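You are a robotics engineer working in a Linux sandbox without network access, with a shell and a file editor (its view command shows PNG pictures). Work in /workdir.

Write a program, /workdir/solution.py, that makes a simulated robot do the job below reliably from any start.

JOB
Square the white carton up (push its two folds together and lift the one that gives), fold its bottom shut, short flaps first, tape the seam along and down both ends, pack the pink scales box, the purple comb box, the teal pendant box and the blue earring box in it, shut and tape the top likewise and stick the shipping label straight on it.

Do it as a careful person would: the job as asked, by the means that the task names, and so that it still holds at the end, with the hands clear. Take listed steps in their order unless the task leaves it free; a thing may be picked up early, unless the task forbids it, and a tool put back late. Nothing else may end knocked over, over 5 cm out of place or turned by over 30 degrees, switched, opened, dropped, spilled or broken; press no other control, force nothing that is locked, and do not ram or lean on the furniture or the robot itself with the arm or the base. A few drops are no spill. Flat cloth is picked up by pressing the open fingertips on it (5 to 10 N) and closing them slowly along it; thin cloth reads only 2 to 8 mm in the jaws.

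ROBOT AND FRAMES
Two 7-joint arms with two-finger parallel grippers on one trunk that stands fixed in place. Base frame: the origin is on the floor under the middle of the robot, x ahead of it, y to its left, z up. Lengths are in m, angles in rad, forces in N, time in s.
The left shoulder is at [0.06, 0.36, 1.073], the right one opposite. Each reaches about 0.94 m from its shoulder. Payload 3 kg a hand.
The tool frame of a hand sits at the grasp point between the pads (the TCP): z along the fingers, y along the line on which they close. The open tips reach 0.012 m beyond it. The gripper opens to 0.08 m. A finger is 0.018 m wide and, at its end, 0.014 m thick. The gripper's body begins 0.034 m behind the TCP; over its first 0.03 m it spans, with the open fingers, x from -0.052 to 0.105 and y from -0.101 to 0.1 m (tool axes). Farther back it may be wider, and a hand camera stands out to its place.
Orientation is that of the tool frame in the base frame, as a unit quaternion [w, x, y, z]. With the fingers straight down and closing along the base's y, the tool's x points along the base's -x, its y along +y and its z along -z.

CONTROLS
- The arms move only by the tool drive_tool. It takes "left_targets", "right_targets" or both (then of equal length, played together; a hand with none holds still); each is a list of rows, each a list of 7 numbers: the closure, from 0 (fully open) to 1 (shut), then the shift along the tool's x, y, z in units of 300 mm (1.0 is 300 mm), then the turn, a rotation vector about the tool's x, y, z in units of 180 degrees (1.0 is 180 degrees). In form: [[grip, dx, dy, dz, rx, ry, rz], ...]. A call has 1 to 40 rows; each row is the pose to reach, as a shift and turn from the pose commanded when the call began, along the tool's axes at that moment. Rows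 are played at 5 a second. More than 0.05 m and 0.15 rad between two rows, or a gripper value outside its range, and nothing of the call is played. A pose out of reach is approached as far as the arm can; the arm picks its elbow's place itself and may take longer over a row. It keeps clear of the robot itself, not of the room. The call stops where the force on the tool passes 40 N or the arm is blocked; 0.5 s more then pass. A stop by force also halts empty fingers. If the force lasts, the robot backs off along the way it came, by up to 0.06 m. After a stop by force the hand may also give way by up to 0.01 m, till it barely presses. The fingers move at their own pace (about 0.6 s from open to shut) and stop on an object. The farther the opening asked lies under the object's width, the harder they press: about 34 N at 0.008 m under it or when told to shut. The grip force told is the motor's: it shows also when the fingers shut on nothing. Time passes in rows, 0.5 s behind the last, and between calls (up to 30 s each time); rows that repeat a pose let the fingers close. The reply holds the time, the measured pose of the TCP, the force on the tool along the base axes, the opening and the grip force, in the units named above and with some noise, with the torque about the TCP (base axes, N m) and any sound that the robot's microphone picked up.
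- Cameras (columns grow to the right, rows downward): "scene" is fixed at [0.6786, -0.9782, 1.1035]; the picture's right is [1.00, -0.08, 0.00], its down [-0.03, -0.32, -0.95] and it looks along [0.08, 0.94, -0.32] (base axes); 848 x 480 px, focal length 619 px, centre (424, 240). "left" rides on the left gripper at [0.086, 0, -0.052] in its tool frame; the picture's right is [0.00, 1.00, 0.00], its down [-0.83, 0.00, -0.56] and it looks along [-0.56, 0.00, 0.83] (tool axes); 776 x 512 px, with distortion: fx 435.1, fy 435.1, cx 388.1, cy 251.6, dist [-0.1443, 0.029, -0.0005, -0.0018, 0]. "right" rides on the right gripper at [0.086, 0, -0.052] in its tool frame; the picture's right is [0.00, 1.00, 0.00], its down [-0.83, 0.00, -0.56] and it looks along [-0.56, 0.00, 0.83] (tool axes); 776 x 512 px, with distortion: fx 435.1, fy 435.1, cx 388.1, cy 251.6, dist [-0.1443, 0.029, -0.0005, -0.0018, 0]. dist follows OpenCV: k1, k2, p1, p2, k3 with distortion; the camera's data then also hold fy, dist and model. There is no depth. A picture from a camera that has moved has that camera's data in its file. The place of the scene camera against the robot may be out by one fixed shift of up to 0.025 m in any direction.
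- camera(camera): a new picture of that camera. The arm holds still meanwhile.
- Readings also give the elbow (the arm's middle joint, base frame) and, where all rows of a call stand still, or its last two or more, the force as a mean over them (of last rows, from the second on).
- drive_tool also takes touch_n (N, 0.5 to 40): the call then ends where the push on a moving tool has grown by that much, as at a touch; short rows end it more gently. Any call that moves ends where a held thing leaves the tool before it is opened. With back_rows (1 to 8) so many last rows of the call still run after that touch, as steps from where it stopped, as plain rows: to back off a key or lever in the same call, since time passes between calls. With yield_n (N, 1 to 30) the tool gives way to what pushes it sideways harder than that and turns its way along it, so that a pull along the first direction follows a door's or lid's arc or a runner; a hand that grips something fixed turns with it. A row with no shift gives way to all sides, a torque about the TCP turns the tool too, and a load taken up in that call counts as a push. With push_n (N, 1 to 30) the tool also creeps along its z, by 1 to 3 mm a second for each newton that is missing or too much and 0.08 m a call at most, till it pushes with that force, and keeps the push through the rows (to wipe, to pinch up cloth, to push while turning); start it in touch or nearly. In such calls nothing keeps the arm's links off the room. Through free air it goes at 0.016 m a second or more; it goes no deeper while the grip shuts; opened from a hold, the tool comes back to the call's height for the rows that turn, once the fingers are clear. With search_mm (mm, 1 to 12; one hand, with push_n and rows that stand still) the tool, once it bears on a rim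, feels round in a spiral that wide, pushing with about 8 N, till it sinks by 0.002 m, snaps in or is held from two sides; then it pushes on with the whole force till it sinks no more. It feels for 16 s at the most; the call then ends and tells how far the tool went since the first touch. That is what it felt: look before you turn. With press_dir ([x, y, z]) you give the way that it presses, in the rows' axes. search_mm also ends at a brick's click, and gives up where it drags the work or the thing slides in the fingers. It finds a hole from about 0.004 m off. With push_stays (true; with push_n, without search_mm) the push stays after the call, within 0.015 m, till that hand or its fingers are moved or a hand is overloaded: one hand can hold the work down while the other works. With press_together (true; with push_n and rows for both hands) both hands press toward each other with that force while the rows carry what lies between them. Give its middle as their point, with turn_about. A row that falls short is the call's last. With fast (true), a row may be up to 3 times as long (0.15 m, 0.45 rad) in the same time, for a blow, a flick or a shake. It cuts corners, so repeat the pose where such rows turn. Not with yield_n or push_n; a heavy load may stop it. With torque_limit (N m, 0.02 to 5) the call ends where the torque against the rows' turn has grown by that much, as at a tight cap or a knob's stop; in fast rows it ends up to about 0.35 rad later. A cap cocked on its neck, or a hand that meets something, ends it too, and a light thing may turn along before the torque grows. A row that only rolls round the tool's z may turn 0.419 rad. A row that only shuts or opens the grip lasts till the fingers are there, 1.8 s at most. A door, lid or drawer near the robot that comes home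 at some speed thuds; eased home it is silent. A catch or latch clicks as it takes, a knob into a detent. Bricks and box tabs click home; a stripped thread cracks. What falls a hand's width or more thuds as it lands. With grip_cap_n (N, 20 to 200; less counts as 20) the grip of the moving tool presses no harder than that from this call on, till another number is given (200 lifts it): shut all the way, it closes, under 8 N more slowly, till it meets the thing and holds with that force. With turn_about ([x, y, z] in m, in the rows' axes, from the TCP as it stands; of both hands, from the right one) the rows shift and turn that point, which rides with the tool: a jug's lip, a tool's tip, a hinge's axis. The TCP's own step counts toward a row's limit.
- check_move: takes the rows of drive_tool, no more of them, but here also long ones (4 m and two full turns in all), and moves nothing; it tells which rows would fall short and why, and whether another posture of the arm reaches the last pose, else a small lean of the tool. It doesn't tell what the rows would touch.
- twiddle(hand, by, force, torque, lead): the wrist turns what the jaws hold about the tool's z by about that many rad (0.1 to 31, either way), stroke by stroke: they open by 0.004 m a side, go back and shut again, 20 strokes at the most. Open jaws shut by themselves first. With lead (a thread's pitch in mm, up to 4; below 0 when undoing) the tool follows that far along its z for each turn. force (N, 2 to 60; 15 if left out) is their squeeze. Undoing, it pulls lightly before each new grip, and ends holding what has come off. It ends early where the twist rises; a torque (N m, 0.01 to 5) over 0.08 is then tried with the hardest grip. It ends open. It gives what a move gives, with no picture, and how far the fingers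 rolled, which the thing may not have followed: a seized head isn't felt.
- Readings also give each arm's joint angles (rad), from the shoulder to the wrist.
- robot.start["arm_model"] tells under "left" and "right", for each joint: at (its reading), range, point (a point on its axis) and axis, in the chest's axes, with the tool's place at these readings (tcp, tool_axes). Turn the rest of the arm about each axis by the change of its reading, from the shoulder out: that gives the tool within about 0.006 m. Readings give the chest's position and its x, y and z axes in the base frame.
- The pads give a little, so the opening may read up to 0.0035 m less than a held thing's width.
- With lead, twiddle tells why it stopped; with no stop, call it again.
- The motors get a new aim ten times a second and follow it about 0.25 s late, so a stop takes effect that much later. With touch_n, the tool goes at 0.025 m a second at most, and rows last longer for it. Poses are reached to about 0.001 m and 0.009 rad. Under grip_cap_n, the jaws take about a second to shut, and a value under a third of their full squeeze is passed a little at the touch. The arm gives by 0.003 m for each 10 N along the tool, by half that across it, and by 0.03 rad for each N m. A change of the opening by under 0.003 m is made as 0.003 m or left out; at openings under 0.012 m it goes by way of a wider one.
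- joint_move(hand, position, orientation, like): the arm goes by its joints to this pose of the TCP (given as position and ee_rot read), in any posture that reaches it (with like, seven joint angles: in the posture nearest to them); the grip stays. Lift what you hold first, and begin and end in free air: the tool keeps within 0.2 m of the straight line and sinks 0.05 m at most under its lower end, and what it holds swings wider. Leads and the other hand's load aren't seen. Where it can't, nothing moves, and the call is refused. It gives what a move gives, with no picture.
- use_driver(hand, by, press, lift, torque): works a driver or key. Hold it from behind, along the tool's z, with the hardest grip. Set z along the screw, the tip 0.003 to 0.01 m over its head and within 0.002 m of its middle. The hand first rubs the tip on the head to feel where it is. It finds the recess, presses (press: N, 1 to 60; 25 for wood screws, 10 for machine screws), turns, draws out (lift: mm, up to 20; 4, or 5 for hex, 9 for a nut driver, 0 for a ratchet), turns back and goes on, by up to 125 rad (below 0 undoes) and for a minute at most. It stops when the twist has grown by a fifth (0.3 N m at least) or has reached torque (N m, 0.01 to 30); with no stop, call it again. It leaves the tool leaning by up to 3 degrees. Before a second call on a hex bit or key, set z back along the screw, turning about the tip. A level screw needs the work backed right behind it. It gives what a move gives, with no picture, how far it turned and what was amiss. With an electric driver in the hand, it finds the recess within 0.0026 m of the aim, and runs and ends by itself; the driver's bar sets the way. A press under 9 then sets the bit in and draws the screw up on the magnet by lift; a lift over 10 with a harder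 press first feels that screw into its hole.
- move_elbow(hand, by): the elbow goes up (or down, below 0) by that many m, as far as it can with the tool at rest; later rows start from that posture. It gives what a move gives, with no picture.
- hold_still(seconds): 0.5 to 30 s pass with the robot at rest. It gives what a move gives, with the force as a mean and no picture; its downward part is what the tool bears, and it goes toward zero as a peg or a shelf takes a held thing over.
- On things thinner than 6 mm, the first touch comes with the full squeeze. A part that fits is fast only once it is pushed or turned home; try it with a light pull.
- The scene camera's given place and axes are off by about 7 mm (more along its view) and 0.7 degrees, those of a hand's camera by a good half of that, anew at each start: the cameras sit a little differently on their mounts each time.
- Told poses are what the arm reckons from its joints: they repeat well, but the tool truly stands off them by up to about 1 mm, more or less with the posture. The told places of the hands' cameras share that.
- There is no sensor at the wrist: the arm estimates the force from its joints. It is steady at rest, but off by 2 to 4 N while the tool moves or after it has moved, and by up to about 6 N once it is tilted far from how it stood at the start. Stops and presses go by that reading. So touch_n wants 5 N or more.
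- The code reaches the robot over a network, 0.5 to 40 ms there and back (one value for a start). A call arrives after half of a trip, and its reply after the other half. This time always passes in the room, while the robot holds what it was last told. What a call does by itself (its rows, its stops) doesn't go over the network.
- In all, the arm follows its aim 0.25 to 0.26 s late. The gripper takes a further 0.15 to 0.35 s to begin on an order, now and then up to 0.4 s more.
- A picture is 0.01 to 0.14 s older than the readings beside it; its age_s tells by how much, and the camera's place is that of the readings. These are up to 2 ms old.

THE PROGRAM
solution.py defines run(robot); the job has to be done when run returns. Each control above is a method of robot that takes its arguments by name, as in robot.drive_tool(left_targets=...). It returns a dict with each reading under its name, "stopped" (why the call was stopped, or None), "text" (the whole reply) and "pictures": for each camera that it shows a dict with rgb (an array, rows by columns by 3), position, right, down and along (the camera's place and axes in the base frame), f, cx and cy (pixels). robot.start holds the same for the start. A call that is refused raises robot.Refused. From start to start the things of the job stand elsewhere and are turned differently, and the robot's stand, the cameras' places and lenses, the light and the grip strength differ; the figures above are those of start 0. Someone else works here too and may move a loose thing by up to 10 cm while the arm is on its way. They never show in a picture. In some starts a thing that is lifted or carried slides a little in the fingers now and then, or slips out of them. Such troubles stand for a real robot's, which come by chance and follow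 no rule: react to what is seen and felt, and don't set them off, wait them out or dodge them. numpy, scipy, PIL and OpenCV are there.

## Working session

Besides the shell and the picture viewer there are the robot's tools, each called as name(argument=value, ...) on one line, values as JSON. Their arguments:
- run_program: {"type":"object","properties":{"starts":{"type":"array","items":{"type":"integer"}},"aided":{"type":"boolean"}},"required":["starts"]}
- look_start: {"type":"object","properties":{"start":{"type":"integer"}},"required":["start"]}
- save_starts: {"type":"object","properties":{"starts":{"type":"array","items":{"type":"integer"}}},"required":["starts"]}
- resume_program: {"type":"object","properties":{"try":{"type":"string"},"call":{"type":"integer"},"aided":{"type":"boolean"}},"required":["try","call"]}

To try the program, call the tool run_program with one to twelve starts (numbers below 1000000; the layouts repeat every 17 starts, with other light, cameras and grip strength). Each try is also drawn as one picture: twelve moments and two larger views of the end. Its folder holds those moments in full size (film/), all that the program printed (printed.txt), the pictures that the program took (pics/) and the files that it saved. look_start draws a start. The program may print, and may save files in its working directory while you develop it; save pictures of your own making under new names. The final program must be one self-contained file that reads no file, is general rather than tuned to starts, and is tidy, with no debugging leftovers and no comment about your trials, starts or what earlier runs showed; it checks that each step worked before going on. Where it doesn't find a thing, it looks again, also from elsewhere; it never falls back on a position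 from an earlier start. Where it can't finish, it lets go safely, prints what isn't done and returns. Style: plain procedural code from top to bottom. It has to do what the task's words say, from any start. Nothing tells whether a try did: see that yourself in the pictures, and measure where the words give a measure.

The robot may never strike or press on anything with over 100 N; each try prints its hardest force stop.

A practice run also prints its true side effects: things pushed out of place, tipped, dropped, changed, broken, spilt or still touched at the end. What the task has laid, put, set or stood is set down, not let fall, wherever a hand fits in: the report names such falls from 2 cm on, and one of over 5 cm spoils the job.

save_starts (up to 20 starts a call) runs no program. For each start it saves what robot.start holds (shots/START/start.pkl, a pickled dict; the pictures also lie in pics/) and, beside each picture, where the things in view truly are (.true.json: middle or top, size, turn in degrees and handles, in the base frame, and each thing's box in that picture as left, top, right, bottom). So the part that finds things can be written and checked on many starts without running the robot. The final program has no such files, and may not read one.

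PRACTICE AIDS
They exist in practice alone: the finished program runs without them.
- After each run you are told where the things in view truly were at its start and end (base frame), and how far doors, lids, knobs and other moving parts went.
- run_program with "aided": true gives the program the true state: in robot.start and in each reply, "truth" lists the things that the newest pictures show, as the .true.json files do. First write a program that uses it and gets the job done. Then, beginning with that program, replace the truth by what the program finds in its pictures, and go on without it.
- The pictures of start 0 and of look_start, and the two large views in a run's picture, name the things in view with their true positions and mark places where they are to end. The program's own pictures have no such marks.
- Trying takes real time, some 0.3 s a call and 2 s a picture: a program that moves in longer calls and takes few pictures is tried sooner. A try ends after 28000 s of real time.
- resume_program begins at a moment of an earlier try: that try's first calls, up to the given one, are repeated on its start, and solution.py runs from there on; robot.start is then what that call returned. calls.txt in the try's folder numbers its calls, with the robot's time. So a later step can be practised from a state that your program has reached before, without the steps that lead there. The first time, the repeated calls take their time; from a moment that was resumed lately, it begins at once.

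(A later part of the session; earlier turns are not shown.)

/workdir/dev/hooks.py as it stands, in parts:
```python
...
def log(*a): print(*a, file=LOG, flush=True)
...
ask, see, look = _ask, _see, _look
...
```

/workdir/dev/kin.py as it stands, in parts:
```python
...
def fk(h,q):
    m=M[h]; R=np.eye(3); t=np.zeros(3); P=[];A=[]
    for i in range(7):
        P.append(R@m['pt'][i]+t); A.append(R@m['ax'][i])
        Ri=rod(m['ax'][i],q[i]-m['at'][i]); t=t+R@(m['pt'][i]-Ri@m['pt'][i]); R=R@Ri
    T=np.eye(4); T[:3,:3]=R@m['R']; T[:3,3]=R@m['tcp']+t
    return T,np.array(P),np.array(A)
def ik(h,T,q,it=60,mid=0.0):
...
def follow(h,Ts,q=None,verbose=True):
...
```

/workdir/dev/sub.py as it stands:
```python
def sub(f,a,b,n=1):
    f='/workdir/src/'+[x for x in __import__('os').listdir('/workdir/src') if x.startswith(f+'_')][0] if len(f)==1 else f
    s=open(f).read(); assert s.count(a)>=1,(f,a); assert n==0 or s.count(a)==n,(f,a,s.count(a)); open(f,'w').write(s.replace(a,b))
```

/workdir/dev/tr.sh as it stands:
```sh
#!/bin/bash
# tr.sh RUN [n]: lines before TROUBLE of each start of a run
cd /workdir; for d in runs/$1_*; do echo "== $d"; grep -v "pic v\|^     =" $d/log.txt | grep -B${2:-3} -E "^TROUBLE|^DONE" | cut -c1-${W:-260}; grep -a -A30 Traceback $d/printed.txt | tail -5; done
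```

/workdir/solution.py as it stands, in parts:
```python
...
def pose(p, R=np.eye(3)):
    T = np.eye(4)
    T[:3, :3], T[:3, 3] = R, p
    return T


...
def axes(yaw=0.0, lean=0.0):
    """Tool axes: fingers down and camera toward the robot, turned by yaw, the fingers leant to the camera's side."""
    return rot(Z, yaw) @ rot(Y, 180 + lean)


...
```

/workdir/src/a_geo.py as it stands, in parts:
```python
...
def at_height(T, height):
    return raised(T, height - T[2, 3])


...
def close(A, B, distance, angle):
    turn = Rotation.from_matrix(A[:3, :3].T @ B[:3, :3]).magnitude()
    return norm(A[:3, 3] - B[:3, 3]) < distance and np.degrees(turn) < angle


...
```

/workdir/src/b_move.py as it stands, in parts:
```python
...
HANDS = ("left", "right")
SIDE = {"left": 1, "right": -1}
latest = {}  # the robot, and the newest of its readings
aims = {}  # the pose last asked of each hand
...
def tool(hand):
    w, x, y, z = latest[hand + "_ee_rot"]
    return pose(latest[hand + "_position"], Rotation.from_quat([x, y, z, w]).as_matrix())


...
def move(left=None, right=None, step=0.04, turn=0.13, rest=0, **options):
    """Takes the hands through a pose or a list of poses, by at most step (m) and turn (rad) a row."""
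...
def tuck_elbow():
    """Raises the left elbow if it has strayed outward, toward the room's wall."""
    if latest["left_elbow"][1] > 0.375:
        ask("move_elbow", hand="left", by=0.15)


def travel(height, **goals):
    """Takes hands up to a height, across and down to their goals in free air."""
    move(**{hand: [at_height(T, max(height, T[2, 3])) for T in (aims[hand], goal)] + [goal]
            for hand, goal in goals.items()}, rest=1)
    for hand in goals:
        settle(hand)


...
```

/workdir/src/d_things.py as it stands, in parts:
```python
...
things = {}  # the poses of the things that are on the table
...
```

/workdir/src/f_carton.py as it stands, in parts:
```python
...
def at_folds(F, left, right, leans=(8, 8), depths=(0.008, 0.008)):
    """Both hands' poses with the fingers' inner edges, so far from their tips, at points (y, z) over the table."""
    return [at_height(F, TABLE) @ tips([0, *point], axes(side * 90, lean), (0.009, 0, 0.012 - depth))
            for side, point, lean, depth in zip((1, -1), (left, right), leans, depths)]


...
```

```bash
cd /workdir && W=220 dev/tr.sh 059 4
```

```text
== runs/059_start0
456 t1010 label_stuck/travel:187 l[613, -96, 967] F[-1, 0, -1] w12 e15,127
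457 t1011 travel/settle:176 l[612, -94, 965] F[0, -2, -2] w12 e15,127
459 t1014 park/travel:187 l[579, 221, 1080] F[-1, -2, -1] w12 e35,139
460 t1015 travel/settle:176 l[580, 220, 1080] F[-1, -1, -1] w12 e35,139
DONE real 988
== runs/059_start11
166 t348 put_gun_back/grip:168 r[670, -624, 775] F[1, 0, 0] w50 e-42,124
167 t349 recover_gun/put_gun_back:955 r[670, -623, 968] F[0, 1, -1] w50 e-40,133
168 t350 park/travel:187 l[581, 219, 1080] F[-1, 0, -1] w64 e31,139
169 t354 locate_carton/travel:187 l[609, 185, 1014] F[1, -2, 0] w64 e44,136 r[660, -534, 951] F[1, 0, -1] w50 e-42,131 the left forearm leant on something, up to 15 N stops so far: 1 stopped in row 13 (left hand): the ar
TROUBLE the arm stopped: stopped in row 13 (left hand): the arm was blocked (forearm on something outside); the commanded pose is now the measured one [('<lambda>', 1170), ('tape_seam', 1092), ('true_up', 847), ('locate_
== runs/059_start13
105 t224 fold_flaps/fold_short_flaps:874 l[506, -139, 957] F[-2, 0, 2] w80 e7,122 r[771, -145, 967] F[1, 2, -1] w80 e-30,129
106 t229 fold_flaps/fold_short_flaps:876 l[505, -138, 919] F[1, 1, 1] w80 e6,119 r[779, -143, 933] F[1, 2, 0] w80 e-30,125 TOUCH
107 t233 fold_flaps/fold_short_flaps:878 l[508, -140, 1036] F[1, 2, -2] w80 e8,124 r[771, -144, 1048] F[2, 2, -4] w80 e-30,131
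108 t235 fold_flaps/fold_short_flaps:879 l[492, -4, 1055] F[2, 1, -1] w80 e14,131 r[742, -280, 1058] F[3, 1, -5] w80 e-37,132
TROUBLE the flaps do not fold down [('<lambda>', 1169), ('fold_flaps', 906)]
== runs/059_start3
135 t288 bear/roll:1005 r[797, -151, 1071] F[4, 0, -4] w22 e-34,125
136 t289 bear/roll:1005 r[795, -151, 1071] F[5, -1, -3] w22 e-34,125
137 t293 lay_tape/roll:1005 r[794, -151, 1117] F[3, -1, -5] w22 e-34,127
138 t295 tape_seam/withdraw_gun:993 r[759, -361, 1059] F[-1, -2, 0] w24 e-42,125 heard: thud stops so far: 1, the hardest at 40 N stopped in row 10 (right hand): the force on the tool passed its limit at 40 N (the readin
TROUBLE the arm stopped: stopped in row 10 (right hand): the force on the tool passed its limit at 40 N (the readings are from after the stop); the commanded pose is now the measured one [('<lambda>', 1170), ('tape_seam'
== runs/059_start6
254 t565 seam_taped/travel:187 l[525, -141, 1099] F[0, 0, 0] w80 e14,130
256 t568 park/travel:187 l[580, 220, 1080] F[0, 1, 1] w80 e30,139
#### STEP 4 turn the carton over at call 256 t568 real 560
258 t571 locate_carton/travel:187 l[610, 183, 1014] F[2, 1, 3] w80 e44,136 r[645, -420, 930] F[0, 3, 2] w50 e-47,125 the left forearm leant on something, up to 17 N stops so far: 1 stopped in row 14 (left hand): the arm 
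TROUBLE the arm stopped: stopped in row 14 (left hand): the arm was blocked (forearm on something outside); the commanded pose is now the measured one [('turn_over', 856), ('locate_carton', 1256), ('locate_carton', 440),
== runs/059_start8
200 t443 tape_seam/put_gun_back:955 r[729, -622, 969] F[0, -1, 0] w50 e-46,129
201 t447 park/travel:187 l[579, 220, 1083] F[0, -1, -1] w64 e30,139
202 t448 travel/settle:176 l[580, 219, 1080] F[0, 0, -1] w64 e30,139
203 t452 locate_carton/travel:187 l[608, 181, 1013] F[1, 0, -1] w64 e42,136 r[690, -530, 950] F[0, 0, -1] w50 e-48,129 the left forearm leant on something, up to 42 N hardest press of base, trunk or arm so far: 40 N stop
TROUBLE the arm stopped: stopped in row 15 (left hand): the arm was blocked (forearm on something outside); the commanded pose is now the measured one [('<lambda>', 1170), ('tape_seam', 1092), ('true_up', 847), ('locate_
```

```bash
cd /workdir && grep -v "pic v" runs/059_start8/log.txt | awk '/STEP 3/{f=1} f' | head -60 | cut -c1-200
```

```text
#### STEP 3 tape the bottom at call 73 t166 real 167
75 t168 locate_carton/travel:187 l[643, 140, 930] F[0, -2, 0] w50 e20,123 r[643, -420, 929] F[1, 1, 0] w50 e-49,125
     = C[.641 -.053 .876] y-179.0 t90 Bb=46 fb=46 lw=91 rb=88
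   carton seen [ 0.6439 -0.1421] 1.3
78 t170 hold_flaps/grip:168 l[643, 140, 930] F[0, -2, 0] w64 e20,123
79 t177 hold_flaps/travel:187 l[576, -144, 1033] F[0, -2, -1] w64 e4,116
80 t178 travel/settle:176 l[577, -143, 1033] F[-1, -3, 0] w64 e4,116
81 t181 tape_seam/hold_flaps:976 l[577, -144, 952] F[-3, -2, 12] w63 e4,112
     = C[.641 -.053 .876] y-179.0 t90 Bb=81 fb=82 lw=91 rb=89
82 t183 tape_seam/hold_flaps:977 l[577, -144, 946] F[-3, -2, 12] w63 e4,112
     = C[.641 -.053 .876] y-179.0 t90 Bb=88 fb=89 lw=91 rb=90
83 t184 take_gun/grip:168 r[643, -420, 929] F[0, 2, 0] w50 e-49,125
84 t190 locate/travel:187 r[740, -589, 979] F[0, 0, 1] w50 e-43,128
     = C[.641 -.053 .876] y-179.0 t90 Bb=89 fb=89 lw=91 rb=90
   see gun True 0.86 [ 0.7677 -0.5896] 21.6 err [1 0 0] 1 0.5s
86 t192 hover/travel:187 r[762, -610, 888] F[1, 0, 0] w50 e-46,124
87 t193 travel/settle:176 r[762, -610, 890] F[1, 0, 0] w50 e-46,124
   see gun True 0.71 [ 0.7673 -0.5904] 21.9 err [0 0 0] 1 0.5s
89 t195 hover/travel:187 r[730, -623, 825] F[0, 0, 0] w50 e-47,124
   see gun True 0.72 [ 0.7656 -0.5909] 21.5 err [-1 -1  0] 1 0.5s
91 t199 tape_seam/take_gun:940 r[730, -624, 770] F[0, 0, 0] w50 e-48,120
92 t200 take_gun/grip:168 r[730, -623, 770] F[1, -1, 2] w22 e-48,120
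     = gun[.767 -.59 .769] y22.0 t0
   handle [-1.  0. -8.] 0.126 plate 14 [-47.  17.   7.]
94 t202 tape_seam/bring_gun:983 r[729, -624, 793] F[0, -1, -4] w22 e-47,122
     = gun[.767 -.59 .787] y22.0 t7
95 t208 tape_seam/bring_gun:984 r[717, -430, 839] F[0, 0, -1] w0 e-34,127 stopped in row 27 (right hand): the held thing left the tool; the commanded pose is now the measured one
     = C[.641 -.053 .876] y-179.0 t90 Bb=85 fb=86 lw=91 rb=90; gun[.735 -.482 .769] y-78.0 t0
96 t209 recover_gun/grip:168 r[717, -430, 840] F[0, 0, -1] w50 e-34,127
97 t213 park/travel:187 l[579, 220, 1082] F[-1, -2, 0] w64 e14,131
     = C[.641 -.054 .876] y-178.0 t90 Bb=52 fb=52 lw=91 rb=88
98 t214 travel/settle:176 l[580, 221, 1080] F[0, -1, 0] w64 e14,131
99 t219 park/travel:187 r[580, -479, 1080] F[0, 0, -1] w50 e-38,139
100 t220 locate/travel:187 r[640, -472, 1080] F[0, 0, -1] w50 e-37,138
   see gun True 0.88 [ 0.7342 -0.4842] -78.1 err [-1 -2  0] -0 0.5s
102 t222 take_gun/grip:168 r[640, -472, 1080] F[0, 0, -1] w50 e-37,138
103 t224 locate/travel:187 r[714, -484, 979] F[-1, 0, 0] w50 e-36,132
   see gun True 0.89 [ 0.7347 -0.4842] -78.0 err [ 0 -2  0] -0 0.5s
105 t228 hover/travel:187 r[717, -476, 889] F[0, -1, 0] w50 e-31,128
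   see gun True 0.71 [ 0.7348 -0.4829] -77.3 err [ 0 -1  0] 1 0.5s
107 t230 hover/travel:187 r[708, -441, 823] F[1, 0, 0] w50 e-30,126
   see gun True 0.77 [ 0.7346 -0.4814] -77.8 err [0 1 0] 0 0.5s
109 t233 recover_gun/take_gun:940 r[708, -441, 768] F[0, -1, 0] w50 e-30,123
110 t235 take_gun/grip:168 r[708, -441, 769] F[0, -1, 1] w22 e-30,123
111 t241 recover_gun/put_gun_back:951 r[730, -623, 794] F[1, 1, -2] w22 e-47,122
     = C[.641 -.054 .876] y-178.0 t90 Bb=52 fb=52 rb=88; gun[.767 -.59 .784] y22.0 t6
112 t244 recover_gun/put_gun_back:952 r[730, -624, 775] F[1, 0, 1] w22 e-47,121 TOUCH
     = gun[.769 -.59 .769] y22.0 t0
113 t245 put_gun_back/grip:168 r[730, -623, 775] F[1, 1, 1] w50 e-47,121
     = gun[.768 -.59 .769] y22.0 t0
114 t247 recover_gun/put_gun_back:955 r[730, -622, 968] F[0, 0, 0] w50 e-45,129
115 t248 park/travel:187 l[580, 220, 1080] F[-1, -2, 0] w64 e14,131
116 t255 locate_carton/travel:187 l[645, 138, 930] F[-2, -2, -1] w64 e22,125 r[643, -422, 930] F[0, 0, -1] w50 e-50,125
     = C[.641 -.054 .876] y-178.0 t90 Bb=52 fb=52 lw=91 rb=88
   carton seen [ 0.6435 -0.1424] 1.4
119 t262 seam_taped/travel:187 l[526, -145, 1099] F[-1, -1, 0] w64 e13,129
120 t263 travel/settle:176 l[523, -146, 1099] F[0, -1, 0] w64 e13,129
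     = C[.641 -.054 .876] y-178.0 t90 Bb=52 fb=52 lb=88 rb=88
122 t266 park/travel:187 l[581, 220, 1079] F[0, -2, 0] w64 e27,138
     = C[.641 -.054 .876] y-178.0 t90 Bb=52 fb=52 lb=88 lw=91 rb=88
```

```bash
cd /workdir && python3 - <<'E'
import re,glob,collections
for d in sorted(glob.glob('runs/05[89]_*')):
    M=collections.OrderedDict()
    for l in open(d+'/log.txt'):
        m=re.match(r'(\d+) t\d+ (\S+) l\[([^\]]*)\] F\[[^\]]*\] w\d+ e(-?\d+),(\d+)',l)
        if m and int(m[4])>=34:
            k=m[2].split(':')[0]
            if k not in M or int(m[4])>M[k][0]: M[k]=(int(m[4]),int(m[5]),m[3],m[1])
    print(d)
    for k,v in M.items(): print('   ',k,v)
E
grep -n "joint angles" runs/059_start0/printed.txt | head -3; head -c 600 runs/059_start0/calls.txt; cat dev/kin.py
```

```text
runs/058_start16
    survey (36, 140, '550, 300, 1080', '1')
runs/058_start3
    survey (35, 140, '550, 300, 1080', '1')
runs/058_start5
    survey (36, 140, '550, 300, 1080', '1')
runs/058_start9
    survey (35, 140, '550, 300, 1080', '1')
runs/059_start0
    survey (36, 140, '550, 301, 1080', '1')
    clear_boxes/drag_box (34, 117, '792, 251, 775', '24')
    open_tube/follow (34, 126, '647, -38, 926', '62')
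    square_up/open_tube (34, 126, '646, -56, 933', '64')
    locate_carton/travel (39, 125, '646, 2, 930', '72')
    carry_carton/grip (39, 125, '646, 2, 930', '76')
    square_up/carry_carton (39, 121, '695, 24, 925', '86')
    locate_carton/tuck_elbow (35, 123, '695, 24, 926', '88')
    travel/settle (39, 128, '645, 142, 930', '90')
    fold_short_flaps/grip (39, 128, '645, 142, 930', '93')
    fold_flaps/fold_short_flaps (34, 139, '494, -2, 1057', '100')
    fold_long_flaps/grip (34, 139, '494, -2, 1057', '101')
    park/travel (35, 139, '581, 221, 1086', '161')
    peel_label/grip (34, 129, '643, 141, 931', '424')
    stick_label (36, 139, '546, 154, 996', '445')
runs/059_start11
    survey (36, 140, '549, 301, 1080', '1')
    open_tube/follow (35, 126, '646, -28, 926', '51')
    square_up/open_tube (35, 126, '646, -48, 931', '53')
    locate_carton/travel (44, 136, '609, 185, 1014', '169')
    carry_carton/grip (39, 125, '646, 13, 930', '65')
    square_up/carry_carton (39, 121, '695, 24, 926', '75')
    fold_short_flaps/grip (35, 129, '645, 142, 931', '82')
    fold_flaps/fold_short_flaps (37, 140, '468, 8, 1077', '100')
    fold_long_flaps/grip (34, 139, '494, 2, 1057', '90')
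runs/059_start13
    survey (36, 140, '549, 300, 1080', '1')
    open_tube/follow (38, 126, '651, 6, 926', '40')
    square_up/open_tube (38, 125, '651, -18, 930', '42')
    locate_carton/travel (42, 125, '651, 46, 930', '50')
    carry_carton/grip (42, 125, '651, 46, 930', '54')
    square_up/carry_carton (41, 120, '694, 24, 926', '64')
    locate_carton/tuck_elbow (36, 123, '694, 24, 927', '66')
    fold_short_flaps/grip (40, 128, '644, 142, 930', '71')
runs/059_start3
    survey (35, 140, '550, 300, 1080', '1')
    open_tube/follow (43, 128, '645, 102, 927', '66')
    square_up/open_tube (43, 127, '646, 81, 931', '68')
    locate_carton/tuck_elbow (34, 129, '645, -6, 967', '76')
    locate_carton/travel (39, 128, '646, 143, 930', '77')
    carry_carton/grip (39, 128, '646, 143, 930', '81')
    square_up/carry_carton (36, 126, '638, 33, 913', '82')
    fold_short_flaps/grip (39, 128, '644, 142, 930', '95')
runs/059_start6
    survey (36, 140, '549, 300, 1080', '1')
    open_tube/follow (40, 129, '645, 81, 925', '72')
    square_up/open_tube (40, 128, '645, 58, 930', '74')
    locate_carton/travel (44, 136, '610, 183, 1014', '258')
    travel/settle (36, 129, '645, 123, 930', '84')
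    carry_carton/grip (36, 129, '645, 123, 931', '88')
    fold_short_flaps/grip (37, 129, '645, 142, 930', '104')
    fold_flaps/fold_short_flaps (39, 139, '464, 3, 1076', '122')
    fold_long_flaps/grip (35, 139, '494, 0, 1056', '112')
runs/059_start8
    survey (36, 140, '550, 300, 1080', '1')
    open_tube/follow (36, 122, '671, -46, 927', '31')
    square_up/open_tube (36, 121, '669, -70, 930', '33')
    locate_carton/travel (43, 121, '652, -4, 930', '41')
    carry_carton/grip (43, 121, '652, -4, 930', '44')
    square_up/carry_carton (43, 118, '695, 23, 926', '54')
    locate_carton/tuck_elbow (35, 123, '696, 23, 927', '56')
    travel/settle (39, 128, '645, 142, 930', '58')
    fold_short_flaps/grip (39, 128, '645, 142, 930', '61')
1 2.2 s drive_tool
2 2.2 s camera
3 2.2 s camera
4 4.4 s drive_tool
5 4.4 s camera
6 4.5 s camera
7 11.1 s camera
8 14.2 s drive_tool
9 17.0 s drive_tool
10 17.9 s drive_tool
11 18.0 s camera
12 20.0 s drive_tool
13 22.2 s drive_tool
14 24.8 s drive_tool
15 25.7 s drive_tool
16 27.7 s drive_tool
17 28.6 s drive_tool
18 28.6 s camera
19 30.7 s drive_tool
20 33.2 s drive_tool
21 33.3 s camera
22 35.3 s drive_tool
23 37.6 s drive_tool
24 45.0 s drive_tool
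25 46.0 s drive_tool
26 48.8 s drive_tool
27 49.7 s drive_tool
28 49.7 s camera
29 51.3 s drive_tool
30 54.9 s drive_tool
31 55.8 s drive_tool
import numpy as np, pickle
from scipy.spatial.transform import Rotation as Rot
ST=pickle.load(open('/workdir/shots/0/start.pkl','rb')); AM=ST['arm_model']; CH=np.array([0,0,1.073])
def rod(a,t):
    K=np.array([[0,-a[2],a[1]],[a[2],0,-a[0]],[-a[1],a[0],0]]); return np.eye(3)+np.sin(t)*K+(1-np.cos(t))*K@K
M={h:dict(at=np.array(m['at']),rng=np.array(m['range']),pt=np.array(m['point'])+CH,ax=np.array([np.array(a)/np.linalg.norm(a) for a in m['axis']]),tcp=np.array(m['tcp'])+CH,R=Rot.from_matrix(np.array(m['tool_axes']).T).as_matrix()) for h,m in AM.items()}
def fk(h,q):
    m=M[h]; R=np.eye(3); t=np.zeros(3); P=[];A=[]
    for i in range(7):
        P.append(R@m['pt'][i]+t); A.append(R@m['ax'][i])
        Ri=rod(m['ax'][i],q[i]-m['at'][i]); t=t+R@(m['pt'][i]-Ri@m['pt'][i]); R=R@Ri
    T=np.eye(4); T[:3,:3]=R@m['R']; T[:3,3]=R@m['tcp']+t
    return T,np.array(P),np.array(A)
def ik(h,T,q,it=60,mid=0.0):
    m=M[h]; q=np.array(q,float); lo,hi=m['rng'].T
    for k in range(it):
        F,P,A=fk(h,q)
        e=np.r_[T[:3,3]-F[:3,3],0.3*Rot.from_matrix(T[:3,:3]@F[:3,:3].T).as_rotvec()]
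        if np.linalg.norm(e)<2e-4 and k>2: break
        J=np.vstack([np.cross(A,F[:3,3]-P).T,0.3*A.T])
        n=np.linalg.norm(e); e2=e*min(1,0.08/max(n,1e-9))
        w=np.ones(7)
        for _ in range(3):
            Jw=J*w; Ji=Jw.T@np.linalg.inv(Jw@Jw.T+1e-4*np.eye(6)); dq=w*(Ji@e2)
            bad=((q+dq<lo)|(q+dq>hi))&(w>0)
            if not bad.any(): break
            w[bad]=0
        s=(q-(lo+hi)/2)/((hi-lo)/2); g=-mid*s**5
        dq+=g-np.linalg.pinv(J,1e-3)@(J@g)
        q=np.clip(q+dq,lo,hi)
    return q,np.linalg.norm(e)
def between(A,B,s):
    w=Rot.from_matrix(A[:3,:3].T@B[:3,:3]).as_rotvec(); T=np.eye(4)
    T[:3,3]=A[:3,3]+s*(B[:3,3]-A[:3,3]); T[:3,:3]=A[:3,:3]@Rot.from_rotvec(s*w).as_matrix(); return T
def follow(h,Ts,q=None,verbose=True):
    q=M[h]['at'] if q is None else q; out=[]
    for T in Ts:
        A=fk(h,q)[0]; worst=0
        n=int(max(np.linalg.norm(A[:3,3]-T[:3,3])/0.05,Rot.from_matrix(A[:3,:3].T@T[:3,:3]).magnitude()/0.2))+1
        for i in range(n):
            q,e=ik(h,between(A,T,(i+1)/n),q,25,0.15); worst=max(worst,e)
        lo,hi=M[h]['rng'].T
        if verbose: print(h,np.round(T[:3,3],3),'err %.3f worst %.3f'%(e,worst),np.round(q,2),'margin %.2f j%d'%(np.minimum(q-lo,hi-q).min(),np.minimum(q-lo,hi-q).argmin()+1))
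        out.append((q,e))
    return out
if __name__=='__main__':
    print(fk('left',[0.298, 0.862, 0.077, 1.127, -0.065, 1.159, 0.374])[0])
    print(fk('right',[0.485, 0.585, -0.239, 1.733, -0.358, 0.215, 0.656])[0])
```

```bash
cd /workdir/dev && cat > el.py <<'E'
import sys; sys.path.insert(0,'/workdir')
from solution import *
import kin
from scipy.optimize import minimize
print(kin.M['left']['rng'])
def elbow(q):
    T,P,A=kin.fk('left',q); return P[3]
q0=np.array(kin.M['left']['at']); print(elbow(q0))
def family(T,q):
    # walk the null space
    out=[]
    for sgn in (1,-1):
        qq=q.copy(); prev=None
        for k in range(40):
            F,P,A=kin.fk('left',qq); J=np.vstack([np.cross(A,F[:3,3]-P).T,A.T]); n=np.linalg.svd(J)[2][-1]
            if prev is None: n=n*sgn
            elif n@prev<0: n=-n
            prev=n; qq,e=kin.ik('left',T,qq+0.06*n,30,0)
            if e>1e-3: break
            out.append(qq.copy())
    return out
if __name__=='__main__':
  for name,T in (('look hi',pose([0.645,0.142,1.08],axes(90,85))),('look',pose([0.645,0.142,0.93],axes(90,85))),('fold',pose([0.645,0.03,1.0],axes(90,8))),('park',pose([0.58,0.22,1.08],axes()))):
    q=kin.follow('left',[T],verbose=False)[0][0]; print(name)
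    fam=sorted(family(T,q),key=lambda q:q[0])
    lo,hi=kin.M['left']['rng'].T
    for q in fam[::5]: print('  ',q.round(2),elbow(q).round(2),'%.2f'%np.minimum(q-lo,hi-q).min())
E
python3 el.py
```

```text
[[-2.86234  2.86234]
 [-1.72788  1.72788]
 [-2.86234  2.86234]
 [ 0.10472  3.03687]
 [-2.86234  2.86234]
 [-0.57596  3.12414]
 [-3.64774  2.07694]]
[0.1292 0.3327 1.391 ]
look hi
   [-1.11  1.02  1.44  2.05  0.7   0.77  1.16] [0.26 0.57 1.23] 0.71
   [-1.07  0.86  1.35  2.03  0.89  0.87  1.05] [0.25 0.54 1.27] 0.87
   [-1.    0.71  1.24  2.01  1.05  0.99  0.97] [0.25 0.51 1.3 ] 1.02
   [-0.89  0.57  1.08  2.    1.18  1.11  0.92] [0.24 0.47 1.32] 1.04
   [-0.75  0.46  0.89  1.99  1.29  1.21  0.89] [0.24 0.44 1.33] 1.05
   [-0.58  0.39  0.69  1.98  1.36  1.3   0.87] [0.24 0.41 1.34] 1.05
   [-0.39  0.35  0.47  1.98  1.42  1.37  0.86] [0.24 0.39 1.34] 1.06
   [-0.2   0.32  0.26  1.98  1.47  1.43  0.86] [0.24 0.37 1.35] 1.06
   [ 0.03  0.32 -0.    1.98  1.53  1.49  0.85] [0.24 0.35 1.35] 1.06
   [ 0.23  0.32 -0.22  1.98  1.57  1.54  0.85] [0.24 0.34 1.35] 1.06
   [ 0.42  0.34 -0.43  1.98  1.62  1.6   0.85] [0.24 0.32 1.35] 1.06
   [ 0.61  0.38 -0.65  1.98  1.67  1.67  0.86] [0.24 0.3  1.34] 1.06
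   [ 0.78  0.45 -0.86  1.98  1.74  1.75  0.87] [0.24 0.27 1.33] 1.06
   [ 0.93  0.55 -1.05  1.99  1.84  1.85  0.88] [0.24 0.24 1.32] 1.03
   [ 1.05  0.68 -1.22  2.    1.96  1.98  0.92] [0.24 0.21 1.3 ] 0.91
   [ 1.12  0.84 -1.35  2.01  2.1   2.11  0.98] [0.24 0.17 1.27] 0.76
look
   [-1.04  1.38  1.28  2.03  0.36  0.66  1.12] [0.29 0.59 1.11] 0.35
   [-1.    1.25  1.23  2.01  0.57  0.71  0.99] [0.29 0.58 1.15] 0.48
   [-0.93  1.11  1.14  1.99  0.77  0.8   0.87] [0.3  0.55 1.18] 0.62
   [-0.84  0.97  1.03  1.97  0.95  0.9   0.78] [0.3  0.53 1.22] 0.75
   [-0.73  0.85  0.89  1.96  1.1   1.02  0.71] [0.31 0.49 1.24] 0.88
   [-0.59  0.75  0.72  1.94  1.22  1.13  0.67] [0.31 0.46 1.26] 0.98
   [-0.43  0.68  0.53  1.94  1.33  1.24  0.64] [0.31 0.43 1.27] 1.05
   [-0.26  0.63  0.33  1.93  1.42  1.33  0.62] [0.31 0.4  1.28] 1.10
   [-0.04  0.6   0.09  1.93  1.52  1.44  0.61] [0.31 0.36 1.29] 1.11
   [ 0.14  0.61 -0.12  1.93  1.59  1.53  0.61] [0.31 0.34 1.29] 1.11
   [ 0.32  0.63 -0.33  1.93  1.67  1.62  0.62] [0.3  0.31 1.28] 1.10
   [ 0.49  0.68 -0.53  1.93  1.76  1.72  0.63] [0.3  0.28 1.27] 1.05
   [ 0.65  0.75 -0.72  1.94  1.86  1.83  0.65] [0.3  0.24 1.26] 0.98
   [ 0.8   0.85 -0.89  1.95  1.98  1.95  0.69] [0.3  0.21 1.24] 0.88
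   [ 0.91  0.98 -1.04  1.96  2.12  2.07  0.74] [0.29 0.18 1.21] 0.74
   [ 1.    1.12 -1.16  1.98  2.28  2.19  0.82] [0.29 0.15 1.18] 0.58
fold
   [ 0.19  0.42  0.34  1.72 -0.02  0.95  2.08] [0.25 0.29 1.33] 0.00
   [ 0.19  0.42  0.34  1.72 -0.02  0.95  2.08] [0.25 0.29 1.33] 0.00
   [ 0.19  0.42  0.34  1.72 -0.02  0.95  2.08] [0.25 0.29 1.33] 0.00
   [ 0.19  0.42  0.34  1.72 -0.02  0.95  2.08] [0.25 0.29 1.33] 0.00
   [ 0.19  0.42  0.34  1.72 -0.02  0.95  2.08] [0.25 0.29 1.33] 0.00
   [ 0.19  0.42  0.34  1.72 -0.02  0.95  2.08] [0.25 0.29 1.33] 0.00
   [ 0.19  0.42  0.34  1.72 -0.02  0.95  2.08] [0.25 0.29 1.33] 0.00
   [0.34 0.41 0.16 1.72 0.07 0.95 2.02] [0.24 0.28 1.33] 0.05
   [ 0.56  0.41 -0.09  1.72  0.19  0.96  1.95] [0.23 0.26 1.33] 0.13
   [ 0.74  0.42 -0.29  1.71  0.29  0.98  1.89] [0.22 0.24 1.33] 0.19
   [ 0.92  0.45 -0.5   1.71  0.4   1.    1.83] [0.22 0.22 1.33] 0.25
   [ 1.08  0.51 -0.7   1.7   0.52  1.04  1.76] [0.21 0.2  1.32] 0.32
   [ 1.22  0.59 -0.89  1.69  0.65  1.09  1.69] [0.19 0.18 1.31] 0.39
   [ 1.34  0.69 -1.07  1.67  0.8   1.17  1.61] [0.18 0.15 1.29] 0.46
   [ 1.42  0.83 -1.23  1.66  0.96  1.27  1.55] [0.18 0.12 1.27] 0.53
   [ 1.47  0.98 -1.38  1.64  1.12  1.38  1.49] [0.17 0.1  1.24] 0.59
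park
   [-1.31 -0.42  1.43  2.07  0.45  1.18 -0.07] [0.11 0.22 1.37] 0.97
   [-1.22 -0.25  1.41  2.08  0.28  1.12  0.06] [0.11 0.27 1.38] 0.96
   [-1.06 -0.13  1.29  2.08  0.14  1.1   0.16] [0.12 0.31 1.39] 0.95
   [-0.85 -0.07  1.1   2.08  0.07  1.09  0.21] [0.12 0.32 1.39] 0.95
   [-0.64 -0.05  0.89  2.09  0.05  1.09  0.23] [0.13 0.33 1.39] 0.95
   [-0.43 -0.04  0.68  2.09  0.03  1.09  0.24] [0.13 0.33 1.39] 0.95
   [-0.21 -0.04  0.47  2.09  0.02  1.09  0.25] [0.13 0.34 1.39] 0.95
   [ 0.   -0.03  0.26  2.09  0.01  1.09  0.26] [0.13 0.34 1.39] 0.95
   [ 0.26 -0.03  0.01  2.09  0.    1.09  0.26] [0.13 0.34 1.39] 0.95
   [ 0.47 -0.03 -0.2   2.09 -0.01  1.09  0.27] [0.13 0.34 1.39] 0.95
   [ 0.68 -0.04 -0.42  2.09 -0.02  1.09  0.28] [0.13 0.35 1.39] 0.95
   [ 0.9  -0.04 -0.63  2.09 -0.03  1.09  0.28] [0.13 0.35 1.39] 0.95
   [ 1.11 -0.05 -0.84  2.08 -0.04  1.09  0.29] [0.13 0.35 1.39] 0.95
   [ 1.32 -0.07 -1.04  2.08 -0.06  1.09  0.31] [0.13 0.36 1.39] 0.95
   [ 1.54 -0.11 -1.24  2.08 -0.11  1.09  0.35] [0.14 0.37 1.39] 0.95
   [ 1.71 -0.21 -1.39  2.08 -0.23  1.11  0.43] [0.15 0.4  1.39] 0.96
```

```bash
cd /workdir && PYTHONPATH=dev python3 - <<'E'
from sub import sub
sub('b','''def tuck_elbow():
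    """Raises the left elbow if it has strayed outward, toward the room's wall."""
    if latest["left_elbow"][1] > 0.375:
        ask("move_elbow", hand="left", by=0.15)
''','''def tuck_elbow(goal):
    """Takes the left hand high above a goal in a posture that keeps the elbow inward, off the room's wall."""
    if latest["left_elbow"][1] > 0.3 or not close(aims["left"], goal, 0.25, 45):
        move(left=at_height(aims["left"], max(1.08, aims["left"][2, 3])))
        T = at_height(goal, 1.08)
        x, y, z, w = Rotation.from_matrix(T[:3, :3]).as_quat()
        ask("joint_move", hand="left", position=T[:3, 3].tolist(), orientation=[w, x, y, z], like=ELBOW_IN)
        aims["left"] = tool("left")
''')
sub('b','''SIDE = {"left": 1, "right": -1}
''','''SIDE = {"left": 1, "right": -1}
ELBOW_IN = [0.95, 0.75, -1.05, 1.9, 1.4, 1.6, 1.2]  # the left arm's joint angles (rad) with the elbow turned inward
''')
sub('d','''    for distance, height, radius in ((0.28, 0.93, 0.12), (0.36, 1.02, 0.25)):
        x, y = things["carton"][:2, 3]
        tuck_elbow()
        travel(0, **{hand: pose([x, y + side * distance, height], axes(side * 90, 85)) for hand, side in SIDE.items()})
''','''    for height, lean, radius in ((0.93, 85, 0.12), (1.05, 68, 0.25)):
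        x, y = things["carton"][:2, 3]
        spots = {hand: pose([x, min(y + side * 0.28, 0.17), height], axes(side * 90, lean)) for hand, side in SIDE.items()}
        tuck_elbow(spots["left"])
        travel(0, **spots)
''')
sub('f','''        travel(0.95, **dict(zip(HANDS, at_folds(F, (0.215, 0.07), (-0.215, 0.07)))))
''','''        left, right = at_folds(F, (0.215, 0.07), (-0.215, 0.07))
        tuck_elbow(left)
        travel(0.95, left=left, right=right)
''')
E
grep -v "pic v" runs/059_start8/log.txt | awk '/^122 t266/{f=1} f' | grep -v "see gun\|hover\|locate/" | head -70 | cut -c1-180; grep -v "pic v" runs/059_start0/log.txt | awk '/STEP 3/{f=1} f' | grep -A28 -m1 "bring_gun:985" | cut -c1-180
```

```text
122 t266 park/travel:187 l[581, 220, 1079] F[0, -2, 0] w64 e27,138
     = C[.641 -.054 .876] y-178.0 t90 Bb=52 fb=52 lb=88 lw=91 rb=88
123 t267 travel/settle:176 l[580, 219, 1080] F[0, -2, -1] w64 e27,138
124 t268 hold_flaps/grip:168 l[580, 220, 1080] F[-1, -2, -1] w64 e27,138
125 t271 hold_flaps/travel:187 l[576, -144, 1033] F[0, -2, 2] w64 e10,127
126 t272 travel/settle:176 l[577, -144, 1034] F[-1, -2, 1] w64 e10,127
127 t276 tape_seam/hold_flaps:976 l[577, -144, 953] F[0, -2, 9] w63 e8,124
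     = C[.641 -.054 .876] y-178.0 t90 Bb=81 fb=82 lb=89 lw=90 rb=89
128 t277 tape_seam/hold_flaps:977 l[577, -145, 946] F[-2, -1, 11] w63 e8,124
     = C[.641 -.054 .876] y-178.0 t90 Bb=88 fb=88 lb=90 lw=90 rb=90
129 t278 take_gun/grip:168 r[643, -421, 930] F[1, 1, -1] w50 e-50,125
131 t285 travel/settle:176 r[740, -592, 980] F[2, 0, 0] w50 e-43,128
     = C[.641 -.054 .876] y-178.0 t90 Bb=88 fb=88 lb=90 rb=90
137 t293 tape_seam/take_gun:940 r[732, -625, 769] F[1, 1, 0] w50 e-48,120
138 t294 take_gun/grip:168 r[731, -624, 769] F[1, 1, 0] w22 e-48,120
     = gun[.768 -.591 .769] y23.0 t0
   handle [-1.  0. -8.] 0.131 plate 14 [-47.  17.   6.]
140 t296 tape_seam/bring_gun:983 r[732, -624, 793] F[1, 0, -4] w22 e-48,122
     = gun[.768 -.591 .787] y23.0 t7
141 t304 tape_seam/bring_gun:984 r[722, -427, 945] F[2, 2, -4] w22 e-43,126
     = C[.641 -.053 .876] y-178.0 t90 Bb=88 fb=88 lb=90 rb=90; gun[.741 -.446 .897] y-86.0 t63
142 t307 tape_seam/bring_gun:984 r[725, -436, 964] F[0, 1, -4] w22 e-49,121
     = gun[.742 -.427 .913] y87.0 t96
143 t310 tape_seam/bring_gun:985 r[812, -139, 982] F[0, 2, -4] w22 e-37,118
     = C[.641 -.053 .876] y-178.0 t90 Bb=88 fb=89 lb=90 lw=90 rb=90; gun[.833 -.129 .933] y60.0 t97
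   handle [-1.  0. -3.] 0.25 plate 21 [-49.  18.  15.]
145 t312 lay_tape/roll:1005 r[812, -145, 1072] F[0, 1, -5] w22 e-37,123
     = C[.641 -.053 .876] y-178.0 t90 Bb=88 fb=89 lb=90 rb=90; gun[.833 -.141 1.021] y-4.0 t90
146 t313 lay_tape/settle:176 r[811, -143, 1070] F[0, 1, -4] w22 e-37,123
     = gun[.832 -.139 1.02] y-4.0 t90
147 t315 bear/roll:1005 r[797, -143, 1071] F[2, 1, -6] w22 e-36,125
     = gun[.819 -.139 1.021] y-3.0 t90
148 t316 bear/roll:1005 r[796, -143, 1071] F[4, 2, -6] w22 e-36,125
     = gun[.818 -.139 1.021] y-3.0 t90
149 t317 bear/roll:1005 r[794, -144, 1071] F[4, 2, -6] w22 e-36,125
     = gun[.816 -.14 1.021] y-2.0 t90
150 t318 bear/roll:1005 r[792, -143, 1071] F[5, 3, -6] w22 e-36,125
     = C[.641 -.054 .876] y-178.0 t90 Bb=88 fb=89 lb=90 rb=90; gun[.815 -.14 1.021] y-2.0 t90
151 t322 lay_tape/roll:1005 r[791, -143, 1118] F[3, 2, -5] w22 e-36,127
     = C[.641 -.054 .876] y-178.0 t90 Bb=89 fb=89 lb=90 rb=90; gun[.814 -.139 1.068] y-3.0 t90
152 t326 tape_seam/withdraw_gun:993 r[724, -435, 963] F[1, 3, -5] w22 e-49,121
     = C[.641 -.054 .876] y-178.0 t90 Bb=88 fb=89 lb=90 rb=90; gun[.741 -.426 .912] y90.0 t96
153 t332 tape_seam/withdraw_gun:994 r[716, -436, 791] F[2, 0, -3] w22 e-31,124
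     = C[.641 -.054 .876] y-178.0 t90 Bb=89 fb=89 lb=90 rb=90; gun[.742 -.485 .781] y-80.0 t5
154 t338 tape_seam/put_gun_back:951 r[731, -623, 795] F[1, 1, -2] w22 e-48,122
     = C[.641 -.054 .876] y-178.0 t90 Bb=88 fb=89 lb=90 rb=90; gun[.775 -.587 .779] y22.0 t4
155 t341 tape_seam/put_gun_back:952 r[730, -623, 782] F[2, -1, -1] w22 e-48,121 TOUCH
     = C[.641 -.054 .876] y-178.0 t90 Bb=85 fb=86 lb=90 rb=90; gun[.775 -.587 .769] y22.0 t0
156 t342 put_gun_back/grip:168 r[730, -623, 782] F[2, -1, 0] w50 e-48,121
157 t344 tape_seam/put_gun_back:955 r[730, -623, 969] F[0, 0, -1] w50 e-46,129
     = C[.641 -.054 .876] y-178.0 t90 Bb=85 fb=86 lb=90 lw=90 rb=90
158 t347 park/travel:187 l[580, 220, 1083] F[-1, 0, -1] w64 e27,138
     = C[.641 -.054 .876] y-178.0 t90 Bb=52 fb=52 lb=88 rb=88
159 t348 travel/settle:176 l[580, 221, 1080] F[0, -1, 0] w64 e28,138
160 t355 locate_carton/travel:187 l[644, 138, 930] F[0, -2, -1] w64 e23,125 r[644, -422, 929] F[2, 1, 0] w50 e-51,125
     = C[.641 -.054 .876] y-178.0 t90 Bb=52 fb=52 lb=88 lw=90 rb=88
     = C[.641 -.054 .876] y-178.0 t90 Bb=52 fb=52 lw=90 rb=88
   carton seen [ 0.6432 -0.1428] 2.0
163 t362 seam_taped/travel:187 l[524, -147, 1098] F[0, -1, 0] w64 e13,129
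164 t363 travel/settle:176 l[523, -148, 1100] F[0, -1, 0] w64 e13,130
     = C[.641 -.054 .876] y-178.0 t90 Bb=52 fb=52 lb=88 rb=88
166 t366 park/travel:187 l[580, 220, 1079] F[0, -2, 1] w64 e30,139
     = C[.641 -.054 .876] y-178.0 t90 Bb=52 fb=52 lb=88 lw=90 rb=88
167 t367 hold_flaps/grip:168 l[580, 220, 1079] F[0, -2, 1] w64 e30,139
168 t370 hold_flaps/travel:187 l[576, -146, 1034] F[-1, -1, 2] w64 e11,128
169 t374 tape_seam/hold_flaps:976 l[577, -146, 953] F[0, -4, 9] w63 e9,125
     = C[.641 -.054 .876] y-178.0 t90 Bb=80 fb=81 lb=89 lw=90 rb=89
170 t375 tape_seam/hold_flaps:977 l[577, -147, 947] F[0, -2, 10] w63 e9,125
     = C[.641 -.054 .876] y-178.0 t90 Bb=86 fb=87 lb=90 lw=90 rb=90
171 t376 take_gun/grip:168 r[644, -422, 929] F[0, 2, 0] w50 e-51,125
127 t274 tape_seam/bring_gun:985 r[813, -142, 981] F[-4, -1, -7] w22 e-37,118
     = C[.643 -.055 .876] y-178.0 t90 Bb=87 fb=88 lw=91; gun[.833 -.143 .936] y-3.0 t90
     = C[.643 -.055 .876] y-178.0 t90 Bb=87 fb=88 lb=90 lw=91
   handle [-1.  0. -8.] 0.127 plate 12 [-46.  17.   4.]
129 t276 lay_tape/roll:1005 r[813, -140, 1070] F[-2, -1, -6] w22 e-37,122
     = gun[.833 -.14 1.025] y12.0 t91
130 t278 bear/roll:1005 r[799, -140, 1071] F[0, -2, -7] w22 e-37,123
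     = C[.643 -.055 .877] y-178.0 t90 Bb=87 fb=88 lb=90 lw=90; gun[.821 -.141 1.026] y9.0 t91
131 t280 bear/roll:1005 r[798, -141, 1071] F[1, 1, -9] w22 e-37,123 heard: rip
     = C[.642 -.055 .877] y-178.0 t90 Bb=87 fb=88 lb=90 lw=91; gun[.82 -.141 1.026] y10.0 t91
132 t281 bear/roll:1005 r[796, -141, 1071] F[1, -1, -8] w22 e-37,124
     = gun[.818 -.141 1.026] y9.0 t91
133 t282 bear/roll:1005 r[795, -141, 1071] F[1, 0, -5] w22 e-37,124
     = gun[.817 -.142 1.026] y8.0 t91
134 t283 bear/roll:1005 r[792, -141, 1071] F[4, 2, -6] w22 e-37,124
     = C[.642 -.055 .877] y-178.0 t90 Bb=87 fb=88 lb=90 lw=90; gun[.815 -.141 1.026] y7.0 t91
135 t286 lay_tape/roll:1005 r[793, -141, 1117] F[0, 0, -4] w22 e-37,126 heard: rip, rip
     = gun[.815 -.142 1.072] y7.0 t91
136 t290 lay_tape/roll:1005 r[743, -143, 1133] F[1, -1, -2] w22 e-38,131 heard: rip
     = C[.643 -.054 .876] y-178.0 t90 Bb=88 fb=88 lb=90 lw=90; gun[.773 -.143 1.093] y3.0 t91
137 t291 bear/roll:1005 r[743, -143, 1133] F[1, -1, -2] w22 e-38,131
138 t292 bear/roll:1005 r[743, -142, 1132] F[0, -2, 0] w22 e-38,131
     = C[.643 -.054 .876] y-178.0 t90 Bb=89 fb=89 lb=90 lw=90; gun[.773 -.142 1.092] y3.0 t90
139 t296 lay_tape/roll:1005 r[701, -143, 1132] F[-1, 0, 1] w22 e-37,133 heard: rip, rip
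     = C[.643 -.054 .876] y-178.0 t90 Bb=90 fb=90 lb=90 lw=90; gun[.731 -.143 1.091] y3.0 t91
140 t298 tape_seam/lay_tape:1029 l[579, 15, 994] F[-2, -2, 0] w64 e16,133
141 t300 lay_tape/grip:168 l[579, 15, 994] F[-1, -2, 0] w80 e16,133
142 t304 tape_seam/lay_tape:1031 l[645, -82, 955] F[-3, 1, 1] w80 e19,129
     = gun[.73 -.143 1.091] y3.0 t91
```

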